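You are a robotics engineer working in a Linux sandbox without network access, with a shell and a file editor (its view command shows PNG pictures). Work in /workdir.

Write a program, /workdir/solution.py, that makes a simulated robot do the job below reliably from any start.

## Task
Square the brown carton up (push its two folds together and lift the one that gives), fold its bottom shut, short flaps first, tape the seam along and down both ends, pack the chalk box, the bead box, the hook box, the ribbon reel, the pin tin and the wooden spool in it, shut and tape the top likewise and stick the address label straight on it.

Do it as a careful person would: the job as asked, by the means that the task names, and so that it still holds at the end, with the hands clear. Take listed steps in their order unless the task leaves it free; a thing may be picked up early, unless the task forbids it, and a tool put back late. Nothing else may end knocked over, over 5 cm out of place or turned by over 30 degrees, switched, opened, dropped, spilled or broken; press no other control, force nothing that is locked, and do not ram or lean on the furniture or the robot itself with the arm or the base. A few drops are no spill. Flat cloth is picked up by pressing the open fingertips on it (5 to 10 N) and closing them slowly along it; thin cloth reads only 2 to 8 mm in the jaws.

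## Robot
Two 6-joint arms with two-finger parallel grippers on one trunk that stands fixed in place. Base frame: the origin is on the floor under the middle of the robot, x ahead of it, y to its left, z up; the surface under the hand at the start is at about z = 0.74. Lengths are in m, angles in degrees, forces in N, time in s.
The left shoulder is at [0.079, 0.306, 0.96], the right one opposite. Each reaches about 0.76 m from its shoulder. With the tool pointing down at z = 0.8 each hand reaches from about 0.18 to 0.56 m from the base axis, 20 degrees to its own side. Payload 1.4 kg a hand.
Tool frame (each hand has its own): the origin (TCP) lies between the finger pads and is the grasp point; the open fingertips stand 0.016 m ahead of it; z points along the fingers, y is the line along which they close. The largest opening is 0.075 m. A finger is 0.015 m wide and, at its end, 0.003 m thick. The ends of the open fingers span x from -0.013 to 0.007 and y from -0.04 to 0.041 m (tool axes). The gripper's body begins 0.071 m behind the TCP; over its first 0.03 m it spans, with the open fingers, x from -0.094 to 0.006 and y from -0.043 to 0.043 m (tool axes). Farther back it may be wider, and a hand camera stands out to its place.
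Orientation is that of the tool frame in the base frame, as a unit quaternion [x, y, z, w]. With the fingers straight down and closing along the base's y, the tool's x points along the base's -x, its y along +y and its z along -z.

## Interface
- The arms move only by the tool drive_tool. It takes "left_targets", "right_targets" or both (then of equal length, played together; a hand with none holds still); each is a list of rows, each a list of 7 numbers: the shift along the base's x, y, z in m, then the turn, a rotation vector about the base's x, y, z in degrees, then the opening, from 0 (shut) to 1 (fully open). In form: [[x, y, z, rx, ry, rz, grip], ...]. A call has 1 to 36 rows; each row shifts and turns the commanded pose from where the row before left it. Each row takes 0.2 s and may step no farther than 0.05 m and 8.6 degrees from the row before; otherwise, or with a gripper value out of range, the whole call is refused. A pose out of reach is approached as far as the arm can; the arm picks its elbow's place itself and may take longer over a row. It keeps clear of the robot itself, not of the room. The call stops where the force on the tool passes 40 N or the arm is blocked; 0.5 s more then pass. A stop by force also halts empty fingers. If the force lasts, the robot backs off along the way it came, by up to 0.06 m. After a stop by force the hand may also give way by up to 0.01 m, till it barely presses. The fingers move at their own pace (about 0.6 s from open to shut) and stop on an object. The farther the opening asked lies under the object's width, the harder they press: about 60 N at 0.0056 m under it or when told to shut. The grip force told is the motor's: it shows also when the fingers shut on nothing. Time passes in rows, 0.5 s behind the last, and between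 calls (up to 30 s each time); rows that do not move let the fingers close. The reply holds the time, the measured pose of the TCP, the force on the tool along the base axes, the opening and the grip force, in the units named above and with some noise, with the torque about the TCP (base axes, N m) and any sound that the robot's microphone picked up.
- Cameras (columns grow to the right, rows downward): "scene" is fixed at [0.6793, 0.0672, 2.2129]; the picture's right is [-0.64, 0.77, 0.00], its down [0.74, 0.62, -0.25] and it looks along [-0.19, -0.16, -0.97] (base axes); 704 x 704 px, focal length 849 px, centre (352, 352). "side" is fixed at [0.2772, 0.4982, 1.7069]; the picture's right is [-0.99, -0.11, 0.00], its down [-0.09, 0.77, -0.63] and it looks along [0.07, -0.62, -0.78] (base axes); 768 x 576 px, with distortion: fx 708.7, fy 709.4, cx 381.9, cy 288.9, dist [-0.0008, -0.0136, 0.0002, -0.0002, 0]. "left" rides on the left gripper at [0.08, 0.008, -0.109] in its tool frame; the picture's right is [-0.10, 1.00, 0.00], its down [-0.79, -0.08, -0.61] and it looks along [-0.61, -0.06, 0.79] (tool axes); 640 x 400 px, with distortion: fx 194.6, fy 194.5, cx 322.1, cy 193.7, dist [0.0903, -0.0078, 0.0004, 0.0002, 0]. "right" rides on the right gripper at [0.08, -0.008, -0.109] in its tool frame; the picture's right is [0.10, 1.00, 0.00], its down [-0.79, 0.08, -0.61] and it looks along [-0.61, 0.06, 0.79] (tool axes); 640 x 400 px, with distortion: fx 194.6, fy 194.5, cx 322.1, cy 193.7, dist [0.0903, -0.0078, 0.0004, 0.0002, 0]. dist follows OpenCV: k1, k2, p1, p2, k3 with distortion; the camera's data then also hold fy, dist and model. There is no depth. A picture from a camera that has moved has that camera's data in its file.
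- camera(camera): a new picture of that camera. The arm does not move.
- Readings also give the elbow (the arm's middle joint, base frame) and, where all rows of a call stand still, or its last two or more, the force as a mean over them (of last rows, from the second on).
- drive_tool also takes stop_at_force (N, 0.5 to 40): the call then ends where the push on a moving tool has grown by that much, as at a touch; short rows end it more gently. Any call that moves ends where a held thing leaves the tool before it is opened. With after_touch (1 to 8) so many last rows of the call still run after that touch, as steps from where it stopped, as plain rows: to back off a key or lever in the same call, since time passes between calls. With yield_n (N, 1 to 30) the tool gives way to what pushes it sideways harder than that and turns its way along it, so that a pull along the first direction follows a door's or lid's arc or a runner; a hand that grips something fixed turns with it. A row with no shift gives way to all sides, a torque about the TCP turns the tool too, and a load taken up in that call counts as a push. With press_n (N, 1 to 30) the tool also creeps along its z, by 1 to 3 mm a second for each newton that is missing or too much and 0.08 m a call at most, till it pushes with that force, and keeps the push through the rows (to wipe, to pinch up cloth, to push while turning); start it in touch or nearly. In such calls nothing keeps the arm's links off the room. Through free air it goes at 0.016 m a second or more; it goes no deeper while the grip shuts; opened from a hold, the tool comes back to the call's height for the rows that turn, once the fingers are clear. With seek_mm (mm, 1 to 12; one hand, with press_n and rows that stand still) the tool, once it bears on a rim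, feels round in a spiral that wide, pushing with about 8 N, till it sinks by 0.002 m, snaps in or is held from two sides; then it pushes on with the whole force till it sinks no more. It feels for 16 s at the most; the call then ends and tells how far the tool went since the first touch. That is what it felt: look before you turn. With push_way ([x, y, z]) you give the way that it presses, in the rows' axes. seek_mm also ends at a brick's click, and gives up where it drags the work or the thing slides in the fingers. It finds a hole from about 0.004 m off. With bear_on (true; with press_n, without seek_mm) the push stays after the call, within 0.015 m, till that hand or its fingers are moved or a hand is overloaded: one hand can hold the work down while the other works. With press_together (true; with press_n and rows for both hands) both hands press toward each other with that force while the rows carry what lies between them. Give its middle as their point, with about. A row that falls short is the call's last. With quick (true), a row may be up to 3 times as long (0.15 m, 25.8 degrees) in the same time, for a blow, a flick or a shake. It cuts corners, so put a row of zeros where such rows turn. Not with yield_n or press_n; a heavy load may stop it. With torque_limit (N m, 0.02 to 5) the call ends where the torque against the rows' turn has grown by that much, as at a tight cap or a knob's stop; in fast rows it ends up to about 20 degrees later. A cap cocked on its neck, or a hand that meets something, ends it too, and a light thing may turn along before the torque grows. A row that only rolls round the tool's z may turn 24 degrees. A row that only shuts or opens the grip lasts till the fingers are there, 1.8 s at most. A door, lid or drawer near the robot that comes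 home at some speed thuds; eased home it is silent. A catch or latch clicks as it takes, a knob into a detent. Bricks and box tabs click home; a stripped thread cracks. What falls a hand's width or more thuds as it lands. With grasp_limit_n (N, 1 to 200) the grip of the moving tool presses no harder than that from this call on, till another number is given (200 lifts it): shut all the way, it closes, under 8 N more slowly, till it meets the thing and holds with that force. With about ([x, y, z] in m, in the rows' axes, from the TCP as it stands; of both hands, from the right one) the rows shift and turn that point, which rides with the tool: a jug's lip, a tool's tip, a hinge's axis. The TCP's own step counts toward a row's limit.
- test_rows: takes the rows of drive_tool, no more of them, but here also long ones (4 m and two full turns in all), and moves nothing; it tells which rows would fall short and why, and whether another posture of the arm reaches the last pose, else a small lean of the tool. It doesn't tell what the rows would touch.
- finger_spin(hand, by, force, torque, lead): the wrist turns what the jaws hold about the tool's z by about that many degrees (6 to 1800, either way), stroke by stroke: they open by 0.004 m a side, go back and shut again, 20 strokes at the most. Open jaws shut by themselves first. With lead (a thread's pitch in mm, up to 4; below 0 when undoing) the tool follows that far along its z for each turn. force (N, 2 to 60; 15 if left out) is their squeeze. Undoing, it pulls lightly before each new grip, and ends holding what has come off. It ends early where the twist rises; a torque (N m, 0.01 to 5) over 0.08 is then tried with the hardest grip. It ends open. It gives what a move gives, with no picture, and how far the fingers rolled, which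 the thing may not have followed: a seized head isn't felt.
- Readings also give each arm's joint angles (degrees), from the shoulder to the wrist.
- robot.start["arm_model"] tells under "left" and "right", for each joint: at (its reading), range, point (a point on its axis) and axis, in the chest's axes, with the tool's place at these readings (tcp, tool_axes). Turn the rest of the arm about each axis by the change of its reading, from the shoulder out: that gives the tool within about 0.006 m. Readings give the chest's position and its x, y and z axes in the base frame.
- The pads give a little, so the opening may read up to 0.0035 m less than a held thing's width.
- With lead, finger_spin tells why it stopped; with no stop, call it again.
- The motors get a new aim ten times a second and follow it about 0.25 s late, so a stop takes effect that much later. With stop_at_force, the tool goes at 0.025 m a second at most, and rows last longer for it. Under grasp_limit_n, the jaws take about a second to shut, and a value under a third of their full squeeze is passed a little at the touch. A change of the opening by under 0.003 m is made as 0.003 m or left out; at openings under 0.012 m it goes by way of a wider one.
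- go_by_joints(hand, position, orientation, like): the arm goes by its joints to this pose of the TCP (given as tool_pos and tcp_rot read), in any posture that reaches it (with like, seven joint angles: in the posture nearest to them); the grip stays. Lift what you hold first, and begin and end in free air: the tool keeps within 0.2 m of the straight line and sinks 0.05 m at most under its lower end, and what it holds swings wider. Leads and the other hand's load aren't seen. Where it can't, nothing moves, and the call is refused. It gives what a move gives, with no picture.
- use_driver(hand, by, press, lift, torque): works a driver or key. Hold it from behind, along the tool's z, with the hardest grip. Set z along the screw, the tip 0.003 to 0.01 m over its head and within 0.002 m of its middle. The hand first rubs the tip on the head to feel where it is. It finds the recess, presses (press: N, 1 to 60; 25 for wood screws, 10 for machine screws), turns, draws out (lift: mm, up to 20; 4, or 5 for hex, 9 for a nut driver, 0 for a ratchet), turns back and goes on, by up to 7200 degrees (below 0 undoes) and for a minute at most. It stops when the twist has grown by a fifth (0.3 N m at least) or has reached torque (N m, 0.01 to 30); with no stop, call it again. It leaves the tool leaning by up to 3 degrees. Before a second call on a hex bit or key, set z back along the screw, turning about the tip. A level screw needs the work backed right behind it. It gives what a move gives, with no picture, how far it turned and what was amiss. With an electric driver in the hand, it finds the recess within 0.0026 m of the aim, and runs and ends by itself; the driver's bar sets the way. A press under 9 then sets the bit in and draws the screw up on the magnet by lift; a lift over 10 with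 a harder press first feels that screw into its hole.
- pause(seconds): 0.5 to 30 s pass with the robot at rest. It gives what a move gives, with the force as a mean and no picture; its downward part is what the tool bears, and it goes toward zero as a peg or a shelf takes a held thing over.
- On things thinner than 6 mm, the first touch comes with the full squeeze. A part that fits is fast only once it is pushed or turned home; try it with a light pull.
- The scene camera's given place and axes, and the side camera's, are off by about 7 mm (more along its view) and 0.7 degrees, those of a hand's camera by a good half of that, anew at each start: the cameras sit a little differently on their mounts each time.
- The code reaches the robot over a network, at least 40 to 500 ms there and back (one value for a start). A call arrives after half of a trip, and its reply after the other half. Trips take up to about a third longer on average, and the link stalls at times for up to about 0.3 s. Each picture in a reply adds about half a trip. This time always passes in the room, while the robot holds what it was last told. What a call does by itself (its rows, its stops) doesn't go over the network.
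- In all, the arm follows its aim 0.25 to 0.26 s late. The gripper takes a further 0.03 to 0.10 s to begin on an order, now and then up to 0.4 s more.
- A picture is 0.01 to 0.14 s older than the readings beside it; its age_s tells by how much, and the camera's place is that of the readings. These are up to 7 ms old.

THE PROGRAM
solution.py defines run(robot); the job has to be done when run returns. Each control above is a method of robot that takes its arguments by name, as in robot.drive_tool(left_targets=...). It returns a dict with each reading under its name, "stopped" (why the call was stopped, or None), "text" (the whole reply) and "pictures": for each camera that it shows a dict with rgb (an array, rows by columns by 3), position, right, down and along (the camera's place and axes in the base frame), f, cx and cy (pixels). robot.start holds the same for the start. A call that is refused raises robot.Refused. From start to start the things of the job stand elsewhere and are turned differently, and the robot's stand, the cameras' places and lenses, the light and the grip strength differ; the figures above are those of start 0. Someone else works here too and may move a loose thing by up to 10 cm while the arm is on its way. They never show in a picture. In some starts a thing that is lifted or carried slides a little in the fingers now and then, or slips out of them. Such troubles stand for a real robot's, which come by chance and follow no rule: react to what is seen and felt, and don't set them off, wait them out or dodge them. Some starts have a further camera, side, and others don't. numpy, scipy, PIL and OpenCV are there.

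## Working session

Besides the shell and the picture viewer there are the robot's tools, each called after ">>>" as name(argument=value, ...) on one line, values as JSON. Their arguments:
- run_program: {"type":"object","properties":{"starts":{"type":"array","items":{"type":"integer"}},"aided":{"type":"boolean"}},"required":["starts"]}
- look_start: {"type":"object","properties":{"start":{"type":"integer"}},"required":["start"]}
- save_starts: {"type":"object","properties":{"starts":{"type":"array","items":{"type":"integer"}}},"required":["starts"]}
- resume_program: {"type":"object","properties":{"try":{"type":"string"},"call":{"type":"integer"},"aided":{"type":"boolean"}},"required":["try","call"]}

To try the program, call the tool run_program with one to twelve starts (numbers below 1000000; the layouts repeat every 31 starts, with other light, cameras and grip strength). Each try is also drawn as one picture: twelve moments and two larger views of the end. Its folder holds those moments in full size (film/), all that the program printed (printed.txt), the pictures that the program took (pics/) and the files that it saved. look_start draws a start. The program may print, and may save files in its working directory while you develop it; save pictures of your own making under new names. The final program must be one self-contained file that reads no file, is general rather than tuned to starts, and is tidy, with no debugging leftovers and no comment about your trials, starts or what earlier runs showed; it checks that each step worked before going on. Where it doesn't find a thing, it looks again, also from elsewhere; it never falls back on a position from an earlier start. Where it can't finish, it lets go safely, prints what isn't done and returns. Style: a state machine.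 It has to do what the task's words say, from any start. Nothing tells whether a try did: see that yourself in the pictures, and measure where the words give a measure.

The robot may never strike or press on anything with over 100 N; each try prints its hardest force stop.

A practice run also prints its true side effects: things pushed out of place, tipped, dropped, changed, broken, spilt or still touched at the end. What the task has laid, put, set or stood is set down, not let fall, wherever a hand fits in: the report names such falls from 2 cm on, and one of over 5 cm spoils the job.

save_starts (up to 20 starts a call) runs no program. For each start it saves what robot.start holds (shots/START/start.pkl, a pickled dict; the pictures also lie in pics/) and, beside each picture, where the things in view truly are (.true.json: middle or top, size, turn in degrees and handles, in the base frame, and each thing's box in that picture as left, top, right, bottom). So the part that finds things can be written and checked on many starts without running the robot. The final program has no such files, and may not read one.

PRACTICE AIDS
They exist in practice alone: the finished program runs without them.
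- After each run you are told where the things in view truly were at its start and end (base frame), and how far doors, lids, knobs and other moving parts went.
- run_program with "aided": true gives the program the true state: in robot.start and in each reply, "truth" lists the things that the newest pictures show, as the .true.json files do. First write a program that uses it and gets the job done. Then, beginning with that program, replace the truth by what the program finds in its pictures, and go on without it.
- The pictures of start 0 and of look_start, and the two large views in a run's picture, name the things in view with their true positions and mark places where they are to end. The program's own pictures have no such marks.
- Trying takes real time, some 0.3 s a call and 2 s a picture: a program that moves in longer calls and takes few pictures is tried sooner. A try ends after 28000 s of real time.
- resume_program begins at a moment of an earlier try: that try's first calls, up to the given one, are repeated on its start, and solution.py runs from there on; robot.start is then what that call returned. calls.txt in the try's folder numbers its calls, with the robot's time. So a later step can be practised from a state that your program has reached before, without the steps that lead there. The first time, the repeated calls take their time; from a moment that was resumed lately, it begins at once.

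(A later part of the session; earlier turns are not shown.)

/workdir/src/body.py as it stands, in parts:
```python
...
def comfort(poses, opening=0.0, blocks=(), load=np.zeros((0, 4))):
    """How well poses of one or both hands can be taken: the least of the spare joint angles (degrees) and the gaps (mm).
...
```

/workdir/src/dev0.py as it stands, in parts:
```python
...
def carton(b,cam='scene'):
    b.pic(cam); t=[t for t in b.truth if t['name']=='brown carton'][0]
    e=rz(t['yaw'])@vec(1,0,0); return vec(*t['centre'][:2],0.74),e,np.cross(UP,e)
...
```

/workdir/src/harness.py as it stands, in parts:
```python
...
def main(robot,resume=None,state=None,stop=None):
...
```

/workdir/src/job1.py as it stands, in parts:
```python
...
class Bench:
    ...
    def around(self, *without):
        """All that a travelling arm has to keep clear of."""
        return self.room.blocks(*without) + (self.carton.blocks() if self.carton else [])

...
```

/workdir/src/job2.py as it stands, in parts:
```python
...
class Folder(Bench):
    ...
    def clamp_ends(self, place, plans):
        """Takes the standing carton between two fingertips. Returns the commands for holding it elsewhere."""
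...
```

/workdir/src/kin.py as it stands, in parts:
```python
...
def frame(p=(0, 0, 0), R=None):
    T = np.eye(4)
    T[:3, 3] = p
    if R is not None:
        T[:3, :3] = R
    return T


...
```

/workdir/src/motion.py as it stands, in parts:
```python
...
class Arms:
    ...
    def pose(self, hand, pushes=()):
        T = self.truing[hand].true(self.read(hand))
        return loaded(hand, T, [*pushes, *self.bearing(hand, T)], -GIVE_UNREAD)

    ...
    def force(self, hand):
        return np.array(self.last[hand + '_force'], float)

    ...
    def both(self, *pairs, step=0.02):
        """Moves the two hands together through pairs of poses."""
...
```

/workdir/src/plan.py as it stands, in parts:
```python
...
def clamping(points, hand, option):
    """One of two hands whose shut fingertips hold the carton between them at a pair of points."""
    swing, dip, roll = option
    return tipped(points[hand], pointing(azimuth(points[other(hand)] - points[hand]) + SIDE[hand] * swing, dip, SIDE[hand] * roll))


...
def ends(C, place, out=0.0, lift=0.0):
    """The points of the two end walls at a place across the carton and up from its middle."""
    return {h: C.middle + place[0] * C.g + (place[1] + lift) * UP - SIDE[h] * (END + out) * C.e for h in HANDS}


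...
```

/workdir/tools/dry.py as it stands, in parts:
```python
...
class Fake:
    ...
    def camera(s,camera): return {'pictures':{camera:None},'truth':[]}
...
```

```bash
cd /workdir && cat > solution.py <<'E'
import sys; sys.path.insert(0,'/workdir/src')
def run(robot):
    import harness
    from job import ends,PIVOT,loose,np,HANDS,comfort,clamping
    def test(self):
        arms=self.arms
        for L,R in (((0,30,-90),(45,30,-30)),((10,30,-45),(45,30,0)),((-15,25,-90),(40,40,45)),((0,10,-90),(35,20,-60))):
            plans={'left':L,'right':R}; C=self.carton
            m=comfort({h:clamping(ends(C,PIVOT),h,plans[h]) for h in HANDS},0,self.around())
            print(L,R,round(m))
            if m<0: continue
            at=self.clamp_ends(PIVOT,plans); C=self.carton
            arms.both(at(C,0.025),step=0.004); SPY.camera(camera='scene')
            print({k:(v['centre'][2],v.get('tilt')) for k,v in SPY.fresh.items() if k=='C' or k.startswith(('C left','C right'))},[arms.force(h) for h in HANDS])
            arms.both(at(C,0),at(C,0,0),at(C,0,0,0.02),step=0.005)
    harness.main(robot,'082_start16/283',test)
E
```

```text
(no output)
```

>>> resume_program(try="082_start16", call=283, aided=true)

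```text
start 16: the program ran to its end; ended at 590 s after 30 calls; force stops 0; side effects: none; picture: runs/083_start16/film.png
truly, at the start (base frame, m): brown carton middle [0.431, -0.122, 0.742], turned -86.0 degrees; chalk box middle [0.266, 0.022, 0.752], turned -166.0 degrees; brown carton inside top [0.387, -0.125, 0.818], turned -86.0 degrees; bead box middle [0.279, 0.111, 0.757], turned 15.0 degrees; hook box middle [0.496, 0.079, 0.75], turned 34.0 degrees; ribbon reel middle [0.31, 0.235, 0.754], turned 18.0 degrees; pin tin middle [0.382, 0.17, 0.753], turned -86.0 degrees; wooden spool middle [0.418, 0.228, 0.76], turned -174.0 degrees; address label middle [0.594, 0.14, 0.815], turned -86.0 degrees; brown carton left bottom flap middle [0.344, -0.093, 0.748], turned to 0.0 degrees (shut 90.0, open 0.0); brown carton front bottom flap middle [0.343, -0.128, 0.742], turned to 0.0 degrees (shut 90.0, open 0.0); spool rod middle [0.377, 0.305, 0.794], turned -86.0 degrees; brown carton left wall middle [0.429, -0.087, 0.748], turned to 2.0 degrees (shut 90.0, open 0.0); brown carton back bottom flap middle [0.353, -0.278, 0.751], turned to 0.0 degrees (shut 90.0, open 0.0); cone holder middle [0.284, 0.294, 0.757], turned -86.0 degrees; spool rod middle [0.418, 0.308, 0.794], turned -86.0 degrees
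truly, at the end (base frame, m): brown carton middle [0.422, -0.224, 0.866], turned -70.0 degrees; chalk box middle [0.266, 0.022, 0.752], turned -166.0 degrees; brown carton inside top [0.494, -0.198, 0.911], turned -70.0 degrees; bead box middle [0.279, 0.111, 0.757], turned 15.0 degrees; hook box middle [0.496, 0.079, 0.75], turned 34.0 degrees; ribbon reel middle [0.31, 0.235, 0.754], turned 18.0 degrees; pin tin middle [0.382, 0.17, 0.753], turned -86.0 degrees; wooden spool middle [0.418, 0.228, 0.76], turned -174.0 degrees; address label middle [0.594, 0.14, 0.815], turned -86.0 degrees; brown carton right wall middle [0.533, -0.306, 0.866], turned to 87.4 degrees (shut 90.0, open 0.0); brown carton left wall middle [0.458, -0.096, 0.866], turned to 87.4 degrees (shut 90.0, open 0.0); brown carton left top flap middle [0.458, -0.096, 0.782], turned to 0.0 degrees (shut 90.0, open 0.0); brown carton right top flap middle [0.533, -0.306, 0.782], turned to -0.0 degrees (shut 90.0, open 0.0); red tape gun middle [0.446, -0.458, 0.769], turned 38.0 degrees; brown carton right bottom flap middle [0.522, -0.27, 0.913], turned to 90.0 degrees (shut 90.0, open 0.0); brown carton left bottom flap middle [0.469, -0.132, 0.913], turned to 90.0 degrees (shut 90.0, open 0.0)
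truly, parts that move: brown carton left bottom flap turns from 90 (shut) to 0 (open) degrees: 0 at the start, 0 to 90.1 on the way, 90 at the end; brown carton front bottom flap turns from 90 (shut) to 0 (open) degrees: 0 at the start, 0 to 90.3 on the way, 90.3 at the end; brown carton left wall turns from 90 (shut) to 0 (open) degrees: 2 at the start, 2 to 87.4 on the way, 87.4 at the end; brown carton back bottom flap turns from 90 (shut) to 0 (open) degrees: 0 at the start, 0 to 90.3 on the way, 90.3 at the end; brown carton back wall turns from 90 (shut) to 0 (open) degrees: 92.6 at the start, 92.6 to 92.6 on the way, 92.6 at the end; brown carton left top flap turns from 90 (shut) to 0 (open) degrees: 0 at the start, 0 to 0 on the way, 0 at the end; brown carton right wall turns from 90 (shut) to 0 (open) degrees: 87.4 at the start, 87.4 to 87.4 on the way, 87.4 at the end; brown carton right bottom flap turns from 90 (shut) to 0 (open) degrees: 90.3 at the start, 90 to 90.3 on the way, 90 at the end
== test call 283 t0 cpu0
(0, 30, -90) (45, 30, -30) 29
  fit@288 slr (0.504 -0.202 -76) sk87 L90 R90 N89 F88 sup0.65 n572 | [2 1 0] y-76.0 t90 sk87 lB90 rB90
{'C': (0.892, 100), 'C left wall': (0.878, None), 'C right wall': (0.878, None), 'C left top flap': (0.795, None), 'C right top flap': (0.795, None), 'C left bottom flap': (0.924, None), 'C right bottom flap': (0.924, None)} [array([-1.6,  5.3, -1.6]), array([ 1.9, -5.1, -0.8])]
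(10, 30, -45) (45, 30, 0) 14
  fit@297 slr (0.500 -0.200 -73) sk87 L90 R90 N89 F88 sup0.63 n512 | [2 1 0] y-73.0 t90 sk87 lB90 rB90
{'C': (0.891, 99), 'C left wall': (0.877, None), 'C right wall': (0.88, None), 'C right top flap': (0.796, None), 'C left top flap': (0.793, None), 'C left bottom flap': (0.924, None), 'C right bottom flap': (0.926, None)} [array([-1.3,  6.1, -1.2]), array([ 1. , -7.2, -0.8])]
(-15, 25, -90) (40, 40, 45) -41
(0, 10, -90) (35, 20, -60) 19
  fit@306 slr (0.496 -0.200 -71) sk87 L90 R90 N89 F88 sup0.72 n624 | [2 1 0] y-71.0 t90 sk87 lB90 rB90
{'C': (0.89, 99), 'C left wall': (0.878, None), 'C right wall': (0.877, None), 'C left top flap': (0.794, None), 'C right top flap': (0.793, None), 'C left bottom flap': (0.924, None), 'C right bottom flap': (0.923, None)} [array([-0.6,  5.5, -2.1]), array([ 2.6, -5.9, -1.1])]
END call 313 t589 cpu2 mem129 [0.422, -0.224, 0.866] y-70.0 t90 sk87 lB90 rB90
```

```bash
cd /workdir && cat > solution.py <<'E'
import sys; sys.path.insert(0,'/workdir/src')
def run(robot):
    import harness
    from job import ends,PIVOT,loose,np,HANDS,comfort,clamping
    def test(self):
        arms=self.arms
        for L,R in (((10,30,-90),(45,30,-90)),):
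            plans={'left':L,'right':R}; C=self.carton
            at=self.clamp_ends(PIVOT,plans); C=self.carton
            for z in (0.012,0.025,0.04,0.055,0.07,0.09):
                arms.both(at(C,z),step=0.005); SPY.camera(camera='left'); SPY.camera(camera='right')
                print(z,{k:(v['centre'][2],v.get('tilt')) for k,v in SPY.fresh.items() if k=='C' or k.endswith('t wall')},[arms.force(h) for h in HANDS],arms.sounds)
    harness.main(robot,'082_start16/283',test)
E
```

```text
(no output)
```

>>> resume_program(try="082_start16", call=283, aided=true)

```text
start 16: the program ran to its end; ended at 559 s after 27 calls; force stops 0; side effects: none; picture: runs/084_start16/film.png
truly, at the start (base frame, m): brown carton middle [0.431, -0.122, 0.742], turned -86.0 degrees; chalk box middle [0.266, 0.022, 0.752], turned -166.0 degrees; brown carton inside top [0.387, -0.125, 0.818], turned -86.0 degrees; bead box middle [0.279, 0.111, 0.757], turned 15.0 degrees; hook box middle [0.496, 0.079, 0.75], turned 34.0 degrees; ribbon reel middle [0.31, 0.235, 0.754], turned 18.0 degrees; pin tin middle [0.382, 0.17, 0.753], turned -86.0 degrees; wooden spool middle [0.418, 0.228, 0.76], turned -174.0 degrees; address label middle [0.594, 0.14, 0.815], turned -86.0 degrees; brown carton left bottom flap middle [0.344, -0.093, 0.748], turned to 0.0 degrees (shut 90.0, open 0.0); brown carton front bottom flap middle [0.343, -0.128, 0.742], turned to 0.0 degrees (shut 90.0, open 0.0); spool rod middle [0.377, 0.305, 0.794], turned -86.0 degrees; brown carton left wall middle [0.429, -0.087, 0.748], turned to 2.0 degrees (shut 90.0, open 0.0); brown carton back bottom flap middle [0.353, -0.278, 0.751], turned to 0.0 degrees (shut 90.0, open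 0.0); cone holder middle [0.284, 0.294, 0.757], turned -86.0 degrees; spool rod middle [0.418, 0.308, 0.794], turned -86.0 degrees
truly, at the end (base frame, m): brown carton middle [0.426, -0.218, 0.866], turned -74.0 degrees; chalk box middle [0.266, 0.022, 0.752], turned -166.0 degrees; brown carton inside top [0.5, -0.197, 0.911], turned -74.0 degrees; bead box middle [0.279, 0.111, 0.757], turned 15.0 degrees; hook box middle [0.496, 0.079, 0.75], turned 34.0 degrees; ribbon reel middle [0.31, 0.235, 0.754], turned 18.0 degrees; pin tin middle [0.382, 0.17, 0.753], turned -86.0 degrees; wooden spool middle [0.418, 0.228, 0.76], turned -174.0 degrees; address label middle [0.594, 0.14, 0.815], turned -86.0 degrees; brown carton left bottom flap middle [0.479, -0.129, 0.913], turned to 90.0 degrees (shut 90.0, open 0.0); brown carton right bottom flap middle [0.523, -0.27, 0.913], turned to 90.0 degrees (shut 90.0, open 0.0); brown carton left wall middle [0.47, -0.092, 0.866], turned to 87.4 degrees (shut 90.0, open 0.0); brown carton right wall middle [0.532, -0.307, 0.866], turned to 87.4 degrees (shut 90.0, open 0.0); brown carton front bottom flap middle [0.463, -0.207, 0.917], turned to 90.2 degrees (shut 90.0, open 0.0); brown carton back bottom flap middle [0.539, -0.192, 0.917], turned to 90.3 degrees (shut 90.0, open 0.0); brown carton left top flap middle [0.47, -0.092, 0.782], turned to 0.0 degrees (shut 90.0, open 0.0)
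truly, parts that move: brown carton left bottom flap turns from 90 (shut) to 0 (open) degrees: 0 at the start, 0 to 90 on the way, 90 at the end; brown carton front bottom flap turns from 90 (shut) to 0 (open) degrees: 0 at the start, 0 to 90.3 on the way, 90.2 at the end; brown carton left wall turns from 90 (shut) to 0 (open) degrees: 2 at the start, 2 to 87.4 on the way, 87.4 at the end; brown carton back bottom flap turns from 90 (shut) to 0 (open) degrees: 0 at the start, 0 to 90.3 on the way, 90.3 at the end; brown carton right bottom flap turns from 90 (shut) to 0 (open) degrees: 90 at the start, 90 to 90 on the way, 90 at the end; brown carton right wall turns from 90 (shut) to 0 (open) degrees: 87.4 at the start, 87.4 to 87.4 on the way, 87.4 at the end; brown carton left top flap turns from 90 (shut) to 0 (open) degrees: 0 at the start, 0 to 0 on the way, 0 at the end; brown carton front top flap turns from 90 (shut) to 0 (open) degrees: 0.8 at the start, 0.8 to 0.8 on the way, 0.8 at the end
== test call 283 t0 cpu0
  fit@288 slr (0.504 -0.201 -76) sk88 L90 R90 N89 F88 sup0.73 n554 | [2 1 0] y-76.0 t90 sk87 lB90 rB90
0.012 {'C': (0.866, 90), 'C left wall': (0.866, None), 'C right wall': (0.866, None)} [array([-1. ,  6.3, -1.2]), array([ 1.6, -6.6, -1.4])] []
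0.025 {'C': (0.866, 90), 'C left wall': (0.866, None), 'C right wall': (0.866, None)} [array([-0.7,  6.2, -1.3]), array([ 2.6, -8.1, -0.6])] []
0.04 {'C': (0.866, 90), 'C left wall': (0.866, None), 'C right wall': (0.866, None)} [array([-0.3,  5.6, -1.5]), array([ 2.5, -6.6, -0.8])] []
0.055 {'C': (0.866, 90), 'C left wall': (0.866, None), 'C right wall': (0.866, None)} [array([-2.5,  7. , -0.7]), array([ 1.6, -6.2, -1.6])] []
0.07 {'C': (0.866, 90), 'C left wall': (0.866, None), 'C right wall': (0.866, None)} [array([-2. ,  7. , -1.3]), array([ 2.4, -7.3, -1.1])] []
0.09 {'C': (0.866, 90), 'C left wall': (0.866, None), 'C right wall': (0.866, None)} [array([-0.5, -0.3, -0.4]), array([-0.3,  1.4, -0.6])] []
END call 310 t557 cpu1 mem124 [0.426, -0.218, 0.866] y-74.0 t90 sk87 bB90 fB90 lB90 rB90
```

```bash
cd /workdir && cat > solution.py <<'E'
import sys; sys.path.insert(0,'/workdir/src')
def run(robot):
    import harness, builtins
    from job import ends,PIVOT,loose,np,HANDS,comfort,clamping
    def test(self):
        arms=self.arms; out=[]
        for L in ((0,30,-90),(5,30,-90),(15,10,-90),(0,10,-90),(0,50,-90),(0,50,-45),(0,30,-45),(0,30,0),(0,50,0),(30,25,0),(45,30,0)):
            plans={'left':L,'right':(45,30,-90)}; C=self.carton
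            m=comfort({h:clamping(ends(C,PIVOT),h,plans[h]) for h in HANDS},0,self.around())
            if m<0: out.append((L,m)); continue
            at=self.clamp_ends(PIVOT,plans); C=self.carton
            arms.both(at(C,0.014),step=0.004); SPY.camera(camera='left')
            out.append((L,(C.e@arms.pose('left')[:3,:3]).round(2),[v['centre'][2] for k,v in SPY.fresh.items() if k=='C' or k.endswith('t wall')]))
            G=C.but(self.first.T) if hasattr(self,'first') else C; self.first=G
            arms.both(at(G,0),at(G,0,0),at(G,0,0,0.025),step=0.006); self.carton=G
        for o in out: print(*o)
    harness.main(robot,'082_start16/283',test)
E
```

```text
(no output)
```

>>> resume_program(try="082_start16", call=283, aided=true)

```text
start 16: the program ran to its end; ended at 612 s after 53 calls; force stops 0; side effects: none; picture: runs/085_start16/film.png
truly, at the start (base frame, m): brown carton middle [0.431, -0.122, 0.742], turned -86.0 degrees; chalk box middle [0.266, 0.022, 0.752], turned -166.0 degrees; brown carton inside top [0.387, -0.125, 0.818], turned -86.0 degrees; bead box middle [0.279, 0.111, 0.757], turned 15.0 degrees; hook box middle [0.496, 0.079, 0.75], turned 34.0 degrees; ribbon reel middle [0.31, 0.235, 0.754], turned 18.0 degrees; pin tin middle [0.382, 0.17, 0.753], turned -86.0 degrees; wooden spool middle [0.418, 0.228, 0.76], turned -174.0 degrees; address label middle [0.594, 0.14, 0.815], turned -86.0 degrees; brown carton left bottom flap middle [0.344, -0.093, 0.748], turned to 0.0 degrees (shut 90.0, open 0.0); brown carton front bottom flap middle [0.343, -0.128, 0.742], turned to 0.0 degrees (shut 90.0, open 0.0); spool rod middle [0.377, 0.305, 0.794], turned -86.0 degrees; brown carton left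 wall middle [0.429, -0.087, 0.748], turned to 2.0 degrees (shut 90.0, open 0.0); brown carton back bottom flap middle [0.353, -0.278, 0.751], turned to 0.0 degrees (shut 90.0, open 0.0); cone holder middle [0.284, 0.294, 0.757], turned -86.0 degrees; spool rod middle [0.418, 0.308, 0.794], turned -86.0 degrees
truly, at the end (base frame, m): brown carton middle [0.453, -0.229, 0.866], turned -65.0 degrees; chalk box middle [0.266, 0.022, 0.752], turned -166.0 degrees; brown carton inside top [0.522, -0.197, 0.911], turned -65.0 degrees; bead box middle [0.279, 0.111, 0.757], turned 15.0 degrees; hook box middle [0.496, 0.079, 0.75], turned 34.0 degrees; ribbon reel middle [0.31, 0.235, 0.754], turned 18.0 degrees; pin tin middle [0.382, 0.17, 0.753], turned -86.0 degrees; wooden spool middle [0.418, 0.228, 0.76], turned -174.0 degrees; address label middle [0.594, 0.14, 0.815], turned -86.0 degrees; brown carton left wall middle [0.477, -0.099, 0.866], turned to 87.4 degrees (shut 90.0, open 0.0); brown carton left top flap middle [0.477, -0.099, 0.782], turned to 0.0 degrees (shut 90.0, open 0.0); red tape gun middle [0.446, -0.458, 0.769], turned 38.0 degrees; brown carton right wall middle [0.571, -0.302, 0.866], turned to 87.4 degrees (shut 90.0, open 0.0); brown carton left bottom flap middle [0.492, -0.134, 0.913], turned to 89.9 degrees (shut 90.0, open 0.0); brown carton right top flap middle [0.57, -0.302, 0.782], turned to -0.0 degrees (shut 90.0, open 0.0); brown carton right bottom flap middle [0.556, -0.267, 0.913], turned to 89.9 degrees (shut 90.0, open 0.0)
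truly, parts that move: brown carton left bottom flap turns from 90 (shut) to 0 (open) degrees: 0 at the start, 0 to 90 on the way, 89.9 at the end; brown carton front bottom flap turns from 90 (shut) to 0 (open) degrees: 0 at the start, 0 to 90.3 on the way, 90.3 at the end; brown carton left wall turns from 90 (shut) to 0 (open) degrees: 2 at the start, 2 to 87.4 on the way, 87.4 at the end; brown carton back bottom flap turns from 90 (shut) to 0 (open) degrees: 0 at the start, 0 to 90.3 on the way, 90.3 at the end; brown carton right bottom flap turns from 90 (shut) to 0 (open) degrees: 90 at the start, 89.9 to 90 on the way, 89.9 at the end; brown carton right wall turns from 90 (shut) to 0 (open) degrees: 87.4 at the start, 87.4 to 87.4 on the way, 87.4 at the end; brown carton left top flap turns from 90 (shut) to 0 (open) degrees: 0 at the start, 0 to 0 on the way, 0 at the end; brown carton front top flap turns from 90 (shut) to 0 (open) degrees: 0.8 at the start, 0.8 to 0.8 on the way, 0.8 at the end
== test call 283 t0 cpu0
  fit@288 slr (0.504 -0.201 -76) sk88 L90 R90 N89 F88 sup0.72 n528 | [2 1 0] y-76.0 t90 sk87 lB90 rB90
  fit@297 slr (0.504 -0.199 -74) sk88 L90 R90 N89 F88 sup0.69 n536 | [2 0 0] y-74.0 t90 sk87 lB90 rB90
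  fit@306 slr (0.503 -0.197 -72) sk88 L90 R90 N89 F88 sup0.71 n563 | [3 0 0] y-72.0 t90 sk87 lB90 rB90
  fit@315 slr (0.509 -0.197 -73) sk88 L90 R90 N89 F88 sup0.73 n527 | [1 1 0] y-72.0 t90 sk87 lB90 rB90
  fit@324 slr (0.512 -0.196 -72) sk87 L90 R90 N89 F88 sup0.71 n527 | [2 0 0] y-72.0 t90 sk87 lB90 rB90
  fit@333 slr (0.521 -0.199 -66) sk87 L90 R90 N89 F88 sup0.64 n415 | [-3  3  0] y-65.0 t90 sk87 lB90 rB90
  File "solution.py", line 11, in test
    at=self.clamp_ends(PIVOT,plans); C=self.carton
  File "/workdir/src/job2.py", line 141, in clamp_ends
    C = self.unmoved(loose(0.004, 1.5, 1))
  File "/workdir/src/job2.py", line 55, in unmoved
    raise Trouble('the carton has been moved')
kin.Trouble: the carton has been moved

END call 336 t609 cpu4 mem128 [0.453, -0.229, 0.866] y-65.0 t90 sk87 lB90 rB90
```

```bash
cd /workdir && cat > solution.py <<'E'
import sys; sys.path.insert(0,'/workdir/src')
def run(robot):
    import harness, builtins
    from job import ends,PIVOT,loose,np,HANDS,comfort,clamping,frame,rz,BOARD
    def test(self):
        arms=self.arms
        def truth(spread=None):
            SPY.camera(camera='left'); c=SPY.truth['C']; self.carton=self.carton.but(frame(c['centre'],rz(c['yaw']))@frame((0,BOARD/2,0))); return self.carton
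        self.unmoved=truth; G=self.carton
        for L in ((0,30,-45),(0,30,0),(30,25,0),(0,30,-90),(45,30,0),(0,50,0),(0,50,-45),(0,10,-90),(5,30,-90),(15,10,-90),(0,50,-90)):
            plans={'left':L,'right':(50,30,-90)}; C=self.carton
            m=comfort({h:clamping(ends(C,PIVOT),h,plans[h]) for h in HANDS},0,self.around())
            if m<0: print(L,m); continue
            at=self.clamp_ends(PIVOT,plans); C=self.carton
            arms.both(at(C,0.014),step=0.004); SPY.camera(camera='left')
            print(L,(C.e@arms.pose('left')[:3,:3]).round(2),[v['centre'][2] for k,v in SPY.fresh.items() if k=='C' or k.endswith('t wall')],round(C.yaw))
            arms.both(at(G,0),at(G,0,0),at(G,0,0,0.025),step=0.006); truth()
    harness.main(robot,'082_start16/283',test)
E
```

```text
(no output)
```

>>> resume_program(try="082_start16", call=283, aided=true)

```text
start 16: the program ran to its end; ended at 686 s after 91 calls; force stops 0; side effects: none; picture: runs/086_start16/film.png
truly, at the start (base frame, m): brown carton middle [0.431, -0.122, 0.742], turned -86.0 degrees; chalk box middle [0.266, 0.022, 0.752], turned -166.0 degrees; brown carton inside top [0.387, -0.125, 0.818], turned -86.0 degrees; bead box middle [0.279, 0.111, 0.757], turned 15.0 degrees; hook box middle [0.496, 0.079, 0.75], turned 34.0 degrees; ribbon reel middle [0.31, 0.235, 0.754], turned 18.0 degrees; pin tin middle [0.382, 0.17, 0.753], turned -86.0 degrees; wooden spool middle [0.418, 0.228, 0.76], turned -174.0 degrees; address label middle [0.594, 0.14, 0.815], turned -86.0 degrees; brown carton left bottom flap middle [0.344, -0.093, 0.748], turned to 0.0 degrees (shut 90.0, open 0.0); brown carton front bottom flap middle [0.343, -0.128, 0.742], turned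 to 0.0 degrees (shut 90.0, open 0.0); spool rod middle [0.377, 0.305, 0.794], turned -86.0 degrees; brown carton left wall middle [0.429, -0.087, 0.748], turned to 2.0 degrees (shut 90.0, open 0.0); brown carton back bottom flap middle [0.353, -0.278, 0.751], turned to 0.0 degrees (shut 90.0, open 0.0); cone holder middle [0.284, 0.294, 0.757], turned -86.0 degrees; spool rod middle [0.418, 0.308, 0.794], turned -86.0 degrees
truly, at the end (base frame, m): brown carton middle [0.437, -0.217, 0.866], turned -72.0 degrees; chalk box middle [0.266, 0.022, 0.752], turned -166.0 degrees; brown carton inside top [0.51, -0.193, 0.911], turned -72.0 degrees; bead box middle [0.279, 0.111, 0.757], turned 15.0 degrees; hook box middle [0.496, 0.079, 0.75], turned 34.0 degrees; ribbon reel middle [0.31, 0.235, 0.754], turned 18.0 degrees; pin tin middle [0.382, 0.17, 0.753], turned -86.0 degrees; wooden spool middle [0.418, 0.228, 0.76], turned -174.0 degrees; address label middle [0.594, 0.14, 0.815], turned -86.0 degrees; brown carton left wall middle [0.477, -0.09, 0.866], turned to 87.4 degrees (shut 90.0, open 0.0); brown carton left top flap middle [0.477, -0.09, 0.782], turned to 0.0 degrees (shut 90.0, open 0.0); brown carton right wall middle [0.545, -0.302, 0.866], turned to 87.4 degrees (shut 90.0, open 0.0); brown carton right top flap middle [0.545, -0.302, 0.782], turned to -0.0 degrees (shut 90.0, open 0.0); red tape gun middle [0.446, -0.458, 0.769], turned 38.0 degrees; brown carton left bottom flap middle [0.487, -0.126, 0.913], turned to 89.9 degrees (shut 90.0, open 0.0); brown carton right bottom flap middle [0.535, -0.266, 0.913], turned to 89.9 degrees (shut 90.0, open 0.0)
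truly, parts that move: brown carton left bottom flap turns from 90 (shut) to 0 (open) degrees: 0 at the start, 0 to 90 on the way, 89.9 at the end; brown carton front bottom flap turns from 90 (shut) to 0 (open) degrees: 0 at the start, 0 to 90.3 on the way, 90.3 at the end; brown carton left wall turns from 90 (shut) to 0 (open) degrees: 2 at the start, 2 to 87.4 on the way, 87.4 at the end; brown carton back bottom flap turns from 90 (shut) to 0 (open) degrees: 0 at the start, 0 to 90.3 on the way, 90.3 at the end; brown carton right bottom flap turns from 90 (shut) to 0 (open) degrees: 90 at the start, 89.9 to 90 on the way, 89.9 at the end; brown carton right wall turns from 90 (shut) to 0 (open) degrees: 87.4 at the start, 87.4 to 87.4 on the way, 87.4 at the end; brown carton left top flap turns from 90 (shut) to 0 (open) degrees: 0 at the start, 0 to 0 on the way, 0 at the end; brown carton front top flap turns from 90 (shut) to 0 (open) degrees: 0.8 at the start, 0.8 to 0.8 on the way, 0.8 at the end
== test call 283 t0 cpu0
(0, 30, -45) [-0.35 -0.36  0.87] [0.866, 0.866, 0.866] -76
(0, 30, 0) [-0.5   0.    0.87] [0.866, 0.866, 0.866] -76
(30, 25, 0) [-0.37 -0.5   0.78] [0.877, 0.875, 0.87] -75
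(0, 30, -90) [-0.   -0.5   0.87] [0.866, 0.866, 0.866] -75
(45, 30, 0) [-0.36 -0.71  0.61] [0.875, 0.874, 0.87] -74
(0, 50, 0) [-0.76  0.02  0.65] [0.873, 0.877, 0.867] -75
(0, 50, -45) [-0.54 -0.54  0.64] [0.874, 0.873, 0.869] -74
(0, 10, -90) [ 0.   -0.17  0.99] [0.874, 0.873, 0.869] -76
(5, 30, -90) [ 0.09 -0.5   0.86] [0.867, 0.866, 0.867] -74
(15, 10, -90) [ 0.26 -0.17  0.95] [0.874, 0.87, 0.871] -71
(0, 50, -90) [-0.   -0.77  0.64] [0.873, 0.871, 0.869] -73
END call 374 t684 cpu2 mem89 [0.437, -0.217, 0.866] y-72.0 t90 sk87 lB90 rB90
```

```bash
cd /workdir && sed -i 's/for L in (.*):$/for L in ((0,50,0),(0,10,-90),(0,30,0),(0,20,0),(0,40,0),(30,8,-90),(0,30,-90),(0,20,-90),(0,40,-90),(20,20,0),(0,30,0)):/; s/,round(C.yaw))/,round(C.yaw),arms.force("left"),arms.force("right"),(1000*(arms.tip("left")-ends(C,PIVOT)["left"])@C.T[:3,:3]).round(),arms.width("left"))/' solution.py && grep -n "for L" solution.py; grep clamp_ends:142 runs/086_start16/log.txt | cut -c1-150
```

```text
10:        for L in ((0,50,0),(0,10,-90),(0,30,0),(0,20,0),(0,40,0),(30,8,-90),(0,30,-90),(0,20,-90),(0,40,-90),(20,20,0),(0,30,0)):
287 t542 clamp_ends:142<run:120 L9 [0.4046, -0.0925, 0.858] F[-3.0, 7.8, 0.4] w0.0000 R9 [0.4589, -0.3403, 0.8412] F[2.1, -7.4, 0.0] w0.0000 
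295 t553 clamp_ends:142<run:120 L8 [0.4045, -0.0941, 0.8586] F[0.1, 6.3, -1.1] w0.0000 R8 [0.4592, -0.3404, 0.8399] F[1.7, -9.0, -0.6] w0.0000 
303 t567 clamp_ends:142<run:120 L9 [0.3956, -0.1004, 0.8579] F[-3.6, 8.6, 0.4] w0.0000 R9 [0.4601, -0.3397, 0.8395] F[1.4, -7.3, -0.2] w0.0000 
311 t584 clamp_ends:142<run:120 L8 [0.4025, -0.0915, 0.8594] F[-2.2, 7.8, 0.7] w0.0000 R8 [0.4614, -0.3384, 0.8403] F[2.8, -8.5, 0.1] w0.0000 
319 t597 clamp_ends:142<run:120 L10 [0.3949, -0.1061, 0.8574] F[-3.2, 8.6, -0.3] w0.0000 R10 [0.4654, -0.3379, 0.8402] F[2.6, -7.8, 0.4] w0.0000 
327 t612 clamp_ends:142<run:120 L10 [0.4073, -0.1028, 0.8634] F[-1.2, 9.7, 3.4] w0.0000 R10 [0.468, -0.3415, 0.8403] F[2.3, -10.6, 1.2] w0.0000 
335 t624 clamp_ends:142<run:120 L9 [0.4095, -0.1025, 0.8612] F[-0.2, 8.5, 1.3] w0.0000 R9 [0.4698, -0.34, 0.841] F[2.5, -9.2, -0.8] w0.0000 
343 t638 clamp_ends:142<run:120 L8 [0.4019, -0.0819, 0.8546] F[-1.8, 7.9, 0.5] w0.0000 R8 [0.4638, -0.3368, 0.8412] F[0.6, -7.0, -0.2] w0.0000 
351 t651 clamp_ends:142<run:120 L8 [0.4031, -0.0902, 0.8587] F[-0.9, 6.1, 1.1] w0.0000 R8 [0.4692, -0.3356, 0.8401] F[1.0, -7.5, 0.8] w0.0000 
359 t662 clamp_ends:142<run:120 L8 [0.3913, -0.0895, 0.8596] F[-3.5, 8.4, 0.3] w0.0000 R8 [0.4802, -0.335, 0.8395] F[1.9, -8.4, -0.3] w0.0000 
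367 t679 clamp_ends:142<run:120 L9 [0.4099, -0.0996, 0.8628] F[-2.3, 6.7, 0.3] w0.0000 R9 [0.4747, -0.3351, 0.8408] F[2.9, -8.3, -0.7] w0.0000 
```

>>> resume_program(try="082_start16", call=283, aided=true)

```text
start 16: the program ran to its end; ended at 610 s after 45 calls; force stops 0; side effects: none; picture: runs/087_start16/film.png
truly, at the start (base frame, m): brown carton middle [0.431, -0.122, 0.742], turned -86.0 degrees; chalk box middle [0.266, 0.022, 0.752], turned -166.0 degrees; brown carton inside top [0.387, -0.125, 0.818], turned -86.0 degrees; bead box middle [0.279, 0.111, 0.757], turned 15.0 degrees; hook box middle [0.496, 0.079, 0.75], turned 34.0 degrees; ribbon reel middle [0.31, 0.235, 0.754], turned 18.0 degrees; pin tin middle [0.382, 0.17, 0.753], turned -86.0 degrees; wooden spool middle [0.418, 0.228, 0.76], turned -174.0 degrees; address label middle [0.594, 0.14, 0.815], turned -86.0 degrees; brown carton left bottom flap middle [0.344, -0.093, 0.748], turned to 0.0 degrees (shut 90.0, open 0.0); brown carton front bottom flap middle [0.343, -0.128, 0.742], turned to 0.0 degrees (shut 90.0, open 0.0); spool rod middle [0.377, 0.305, 0.794], turned -86.0 degrees; brown carton left wall middle [0.429, -0.087, 0.748], turned to 2.0 degrees (shut 90.0, open 0.0); brown carton back bottom flap middle [0.353, -0.278, 0.751], turned to 0.0 degrees (shut 90.0, open 0.0); cone holder middle [0.284, 0.294, 0.757], turned -86.0 degrees; spool rod middle [0.418, 0.308, 0.794], turned -86.0 degrees
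truly, at the end (base frame, m): brown carton middle [0.45, -0.228, 0.866], turned -70.0 degrees; chalk box middle [0.266, 0.022, 0.752], turned -166.0 degrees; brown carton inside top [0.522, -0.201, 0.911], turned -70.0 degrees; bead box middle [0.279, 0.111, 0.757], turned 15.0 degrees; hook box middle [0.496, 0.079, 0.75], turned 34.0 degrees; ribbon reel middle [0.31, 0.235, 0.754], turned 18.0 degrees; pin tin middle [0.382, 0.17, 0.753], turned -86.0 degrees; wooden spool middle [0.418, 0.228, 0.76], turned -174.0 degrees; address label middle [0.594, 0.14, 0.815], turned -86.0 degrees; brown carton left wall middle [0.485, -0.099, 0.866], turned to 87.4 degrees (shut 90.0, open 0.0); brown carton left top flap middle [0.485, -0.099, 0.782], turned to 0.0 degrees (shut 90.0, open 0.0); brown carton right wall middle [0.561, -0.309, 0.866], turned to 87.4 degrees (shut 90.0, open 0.0); red tape gun middle [0.446, -0.458, 0.769], turned 38.0 degrees; brown carton right top flap middle [0.561, -0.31, 0.782], turned to -0.0 degrees (shut 90.0, open 0.0); brown carton left bottom flap middle [0.496, -0.136, 0.913], turned to 89.9 degrees (shut 90.0, open 0.0); brown carton right bottom flap middle [0.55, -0.273, 0.913], turned to 89.9 degrees (shut 90.0, open 0.0)
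truly, parts that move: brown carton left bottom flap turns from 90 (shut) to 0 (open) degrees: 0 at the start, 0 to 90 on the way, 89.9 at the end; brown carton front bottom flap turns from 90 (shut) to 0 (open) degrees: 0 at the start, 0 to 90.3 on the way, 90.3 at the end; brown carton left wall turns from 90 (shut) to 0 (open) degrees: 2 at the start, 2 to 87.5 on the way, 87.4 at the end; brown carton back bottom flap turns from 90 (shut) to 0 (open) degrees: 0 at the start, 0 to 90.3 on the way, 90.3 at the end; brown carton right bottom flap turns from 90 (shut) to 0 (open) degrees: 90 at the start, 89.9 to 90 on the way, 89.9 at the end; brown carton right wall turns from 90 (shut) to 0 (open) degrees: 87.4 at the start, 87.4 to 87.4 on the way, 87.4 at the end; brown carton left top flap turns from 90 (shut) to 0 (open) degrees: 0 at the start, 0 to 0 on the way, 0 at the end; brown carton front top flap turns from 90 (shut) to 0 (open) degrees: 0.8 at the start, 0.8 to 0.8 on the way, 0.8 at the end
== test call 283 t0 cpu0
(0, 50, 0) [-0.76  0.02  0.65] [0.873, 0.876, 0.867] -76 [-0.5  7.3 -0.2] [ 1.7 -7.7 -2.8] [ 2. -3. 13.] 0.0
(0, 10, -90) [ 0.   -0.17  0.98] [0.875, 0.874, 0.869] -74 [-1.1  6.9 -2.2] [ 2.2 -7.3 -1. ] [ 1. -0. 12.] 0.0
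(0, 30, 0) [-0.5   0.01  0.87] [0.866, 0.866, 0.866] -73 [-2.2  7.3 -0.9] [ 1.8 -8.  -0.7] [-1. -1. 10.] 0.0
(0, 20, 0) [-0.34  0.    0.94] [0.866, 0.866, 0.866] -74 [-1.9  7.6 -0.6] [ 1.2 -7.4 -0.7] [-1. -0. 10.] 0.0
(0, 40, 0) [-0.64  0.    0.77] [0.866, 0.866, 0.866] -75 [-1.9  7.7 -1.6] [ 1.3 -7.1 -0.9] [-1. -2. 10.] 0.0
    ~~~~~~~~~~~~~~~~^^^^^^^^^^^^^^^^^^^^^^^^^^^^^^^^^^^^^^^^^^^
  File "/workdir/src/motion.py", line 200, in travel
    self.run({hand: [P for a, b in zip(way, way[1:]) for P in by_joints(hand, a, b, step, 7.5 * step / 0.036)]})
    ~~~~~~~~^^^^^^^^^^^^^^^^^^^^^^^^^^^^^^^^^^^^^^^^^^^^^^^^^^^^^^^^^^^^^^^^^^^^^^^^^^^^^^^^^^^^^^^^^^^^^^^^^^^^
  File "/workdir/src/motion.py", line 107, in run
    raise Trouble(stop)
kin.Trouble: left hand out of reach, approached as far as the arm can: row 25 (row 25: joint 4 at its end (1 is at the shoulder); short by 0.011 m and 2.0 degrees)

END call 328 t608 cpu1 mem89 [0.45, -0.228, 0.866] y-70.0 t90 sk87 lB90 rB90
```

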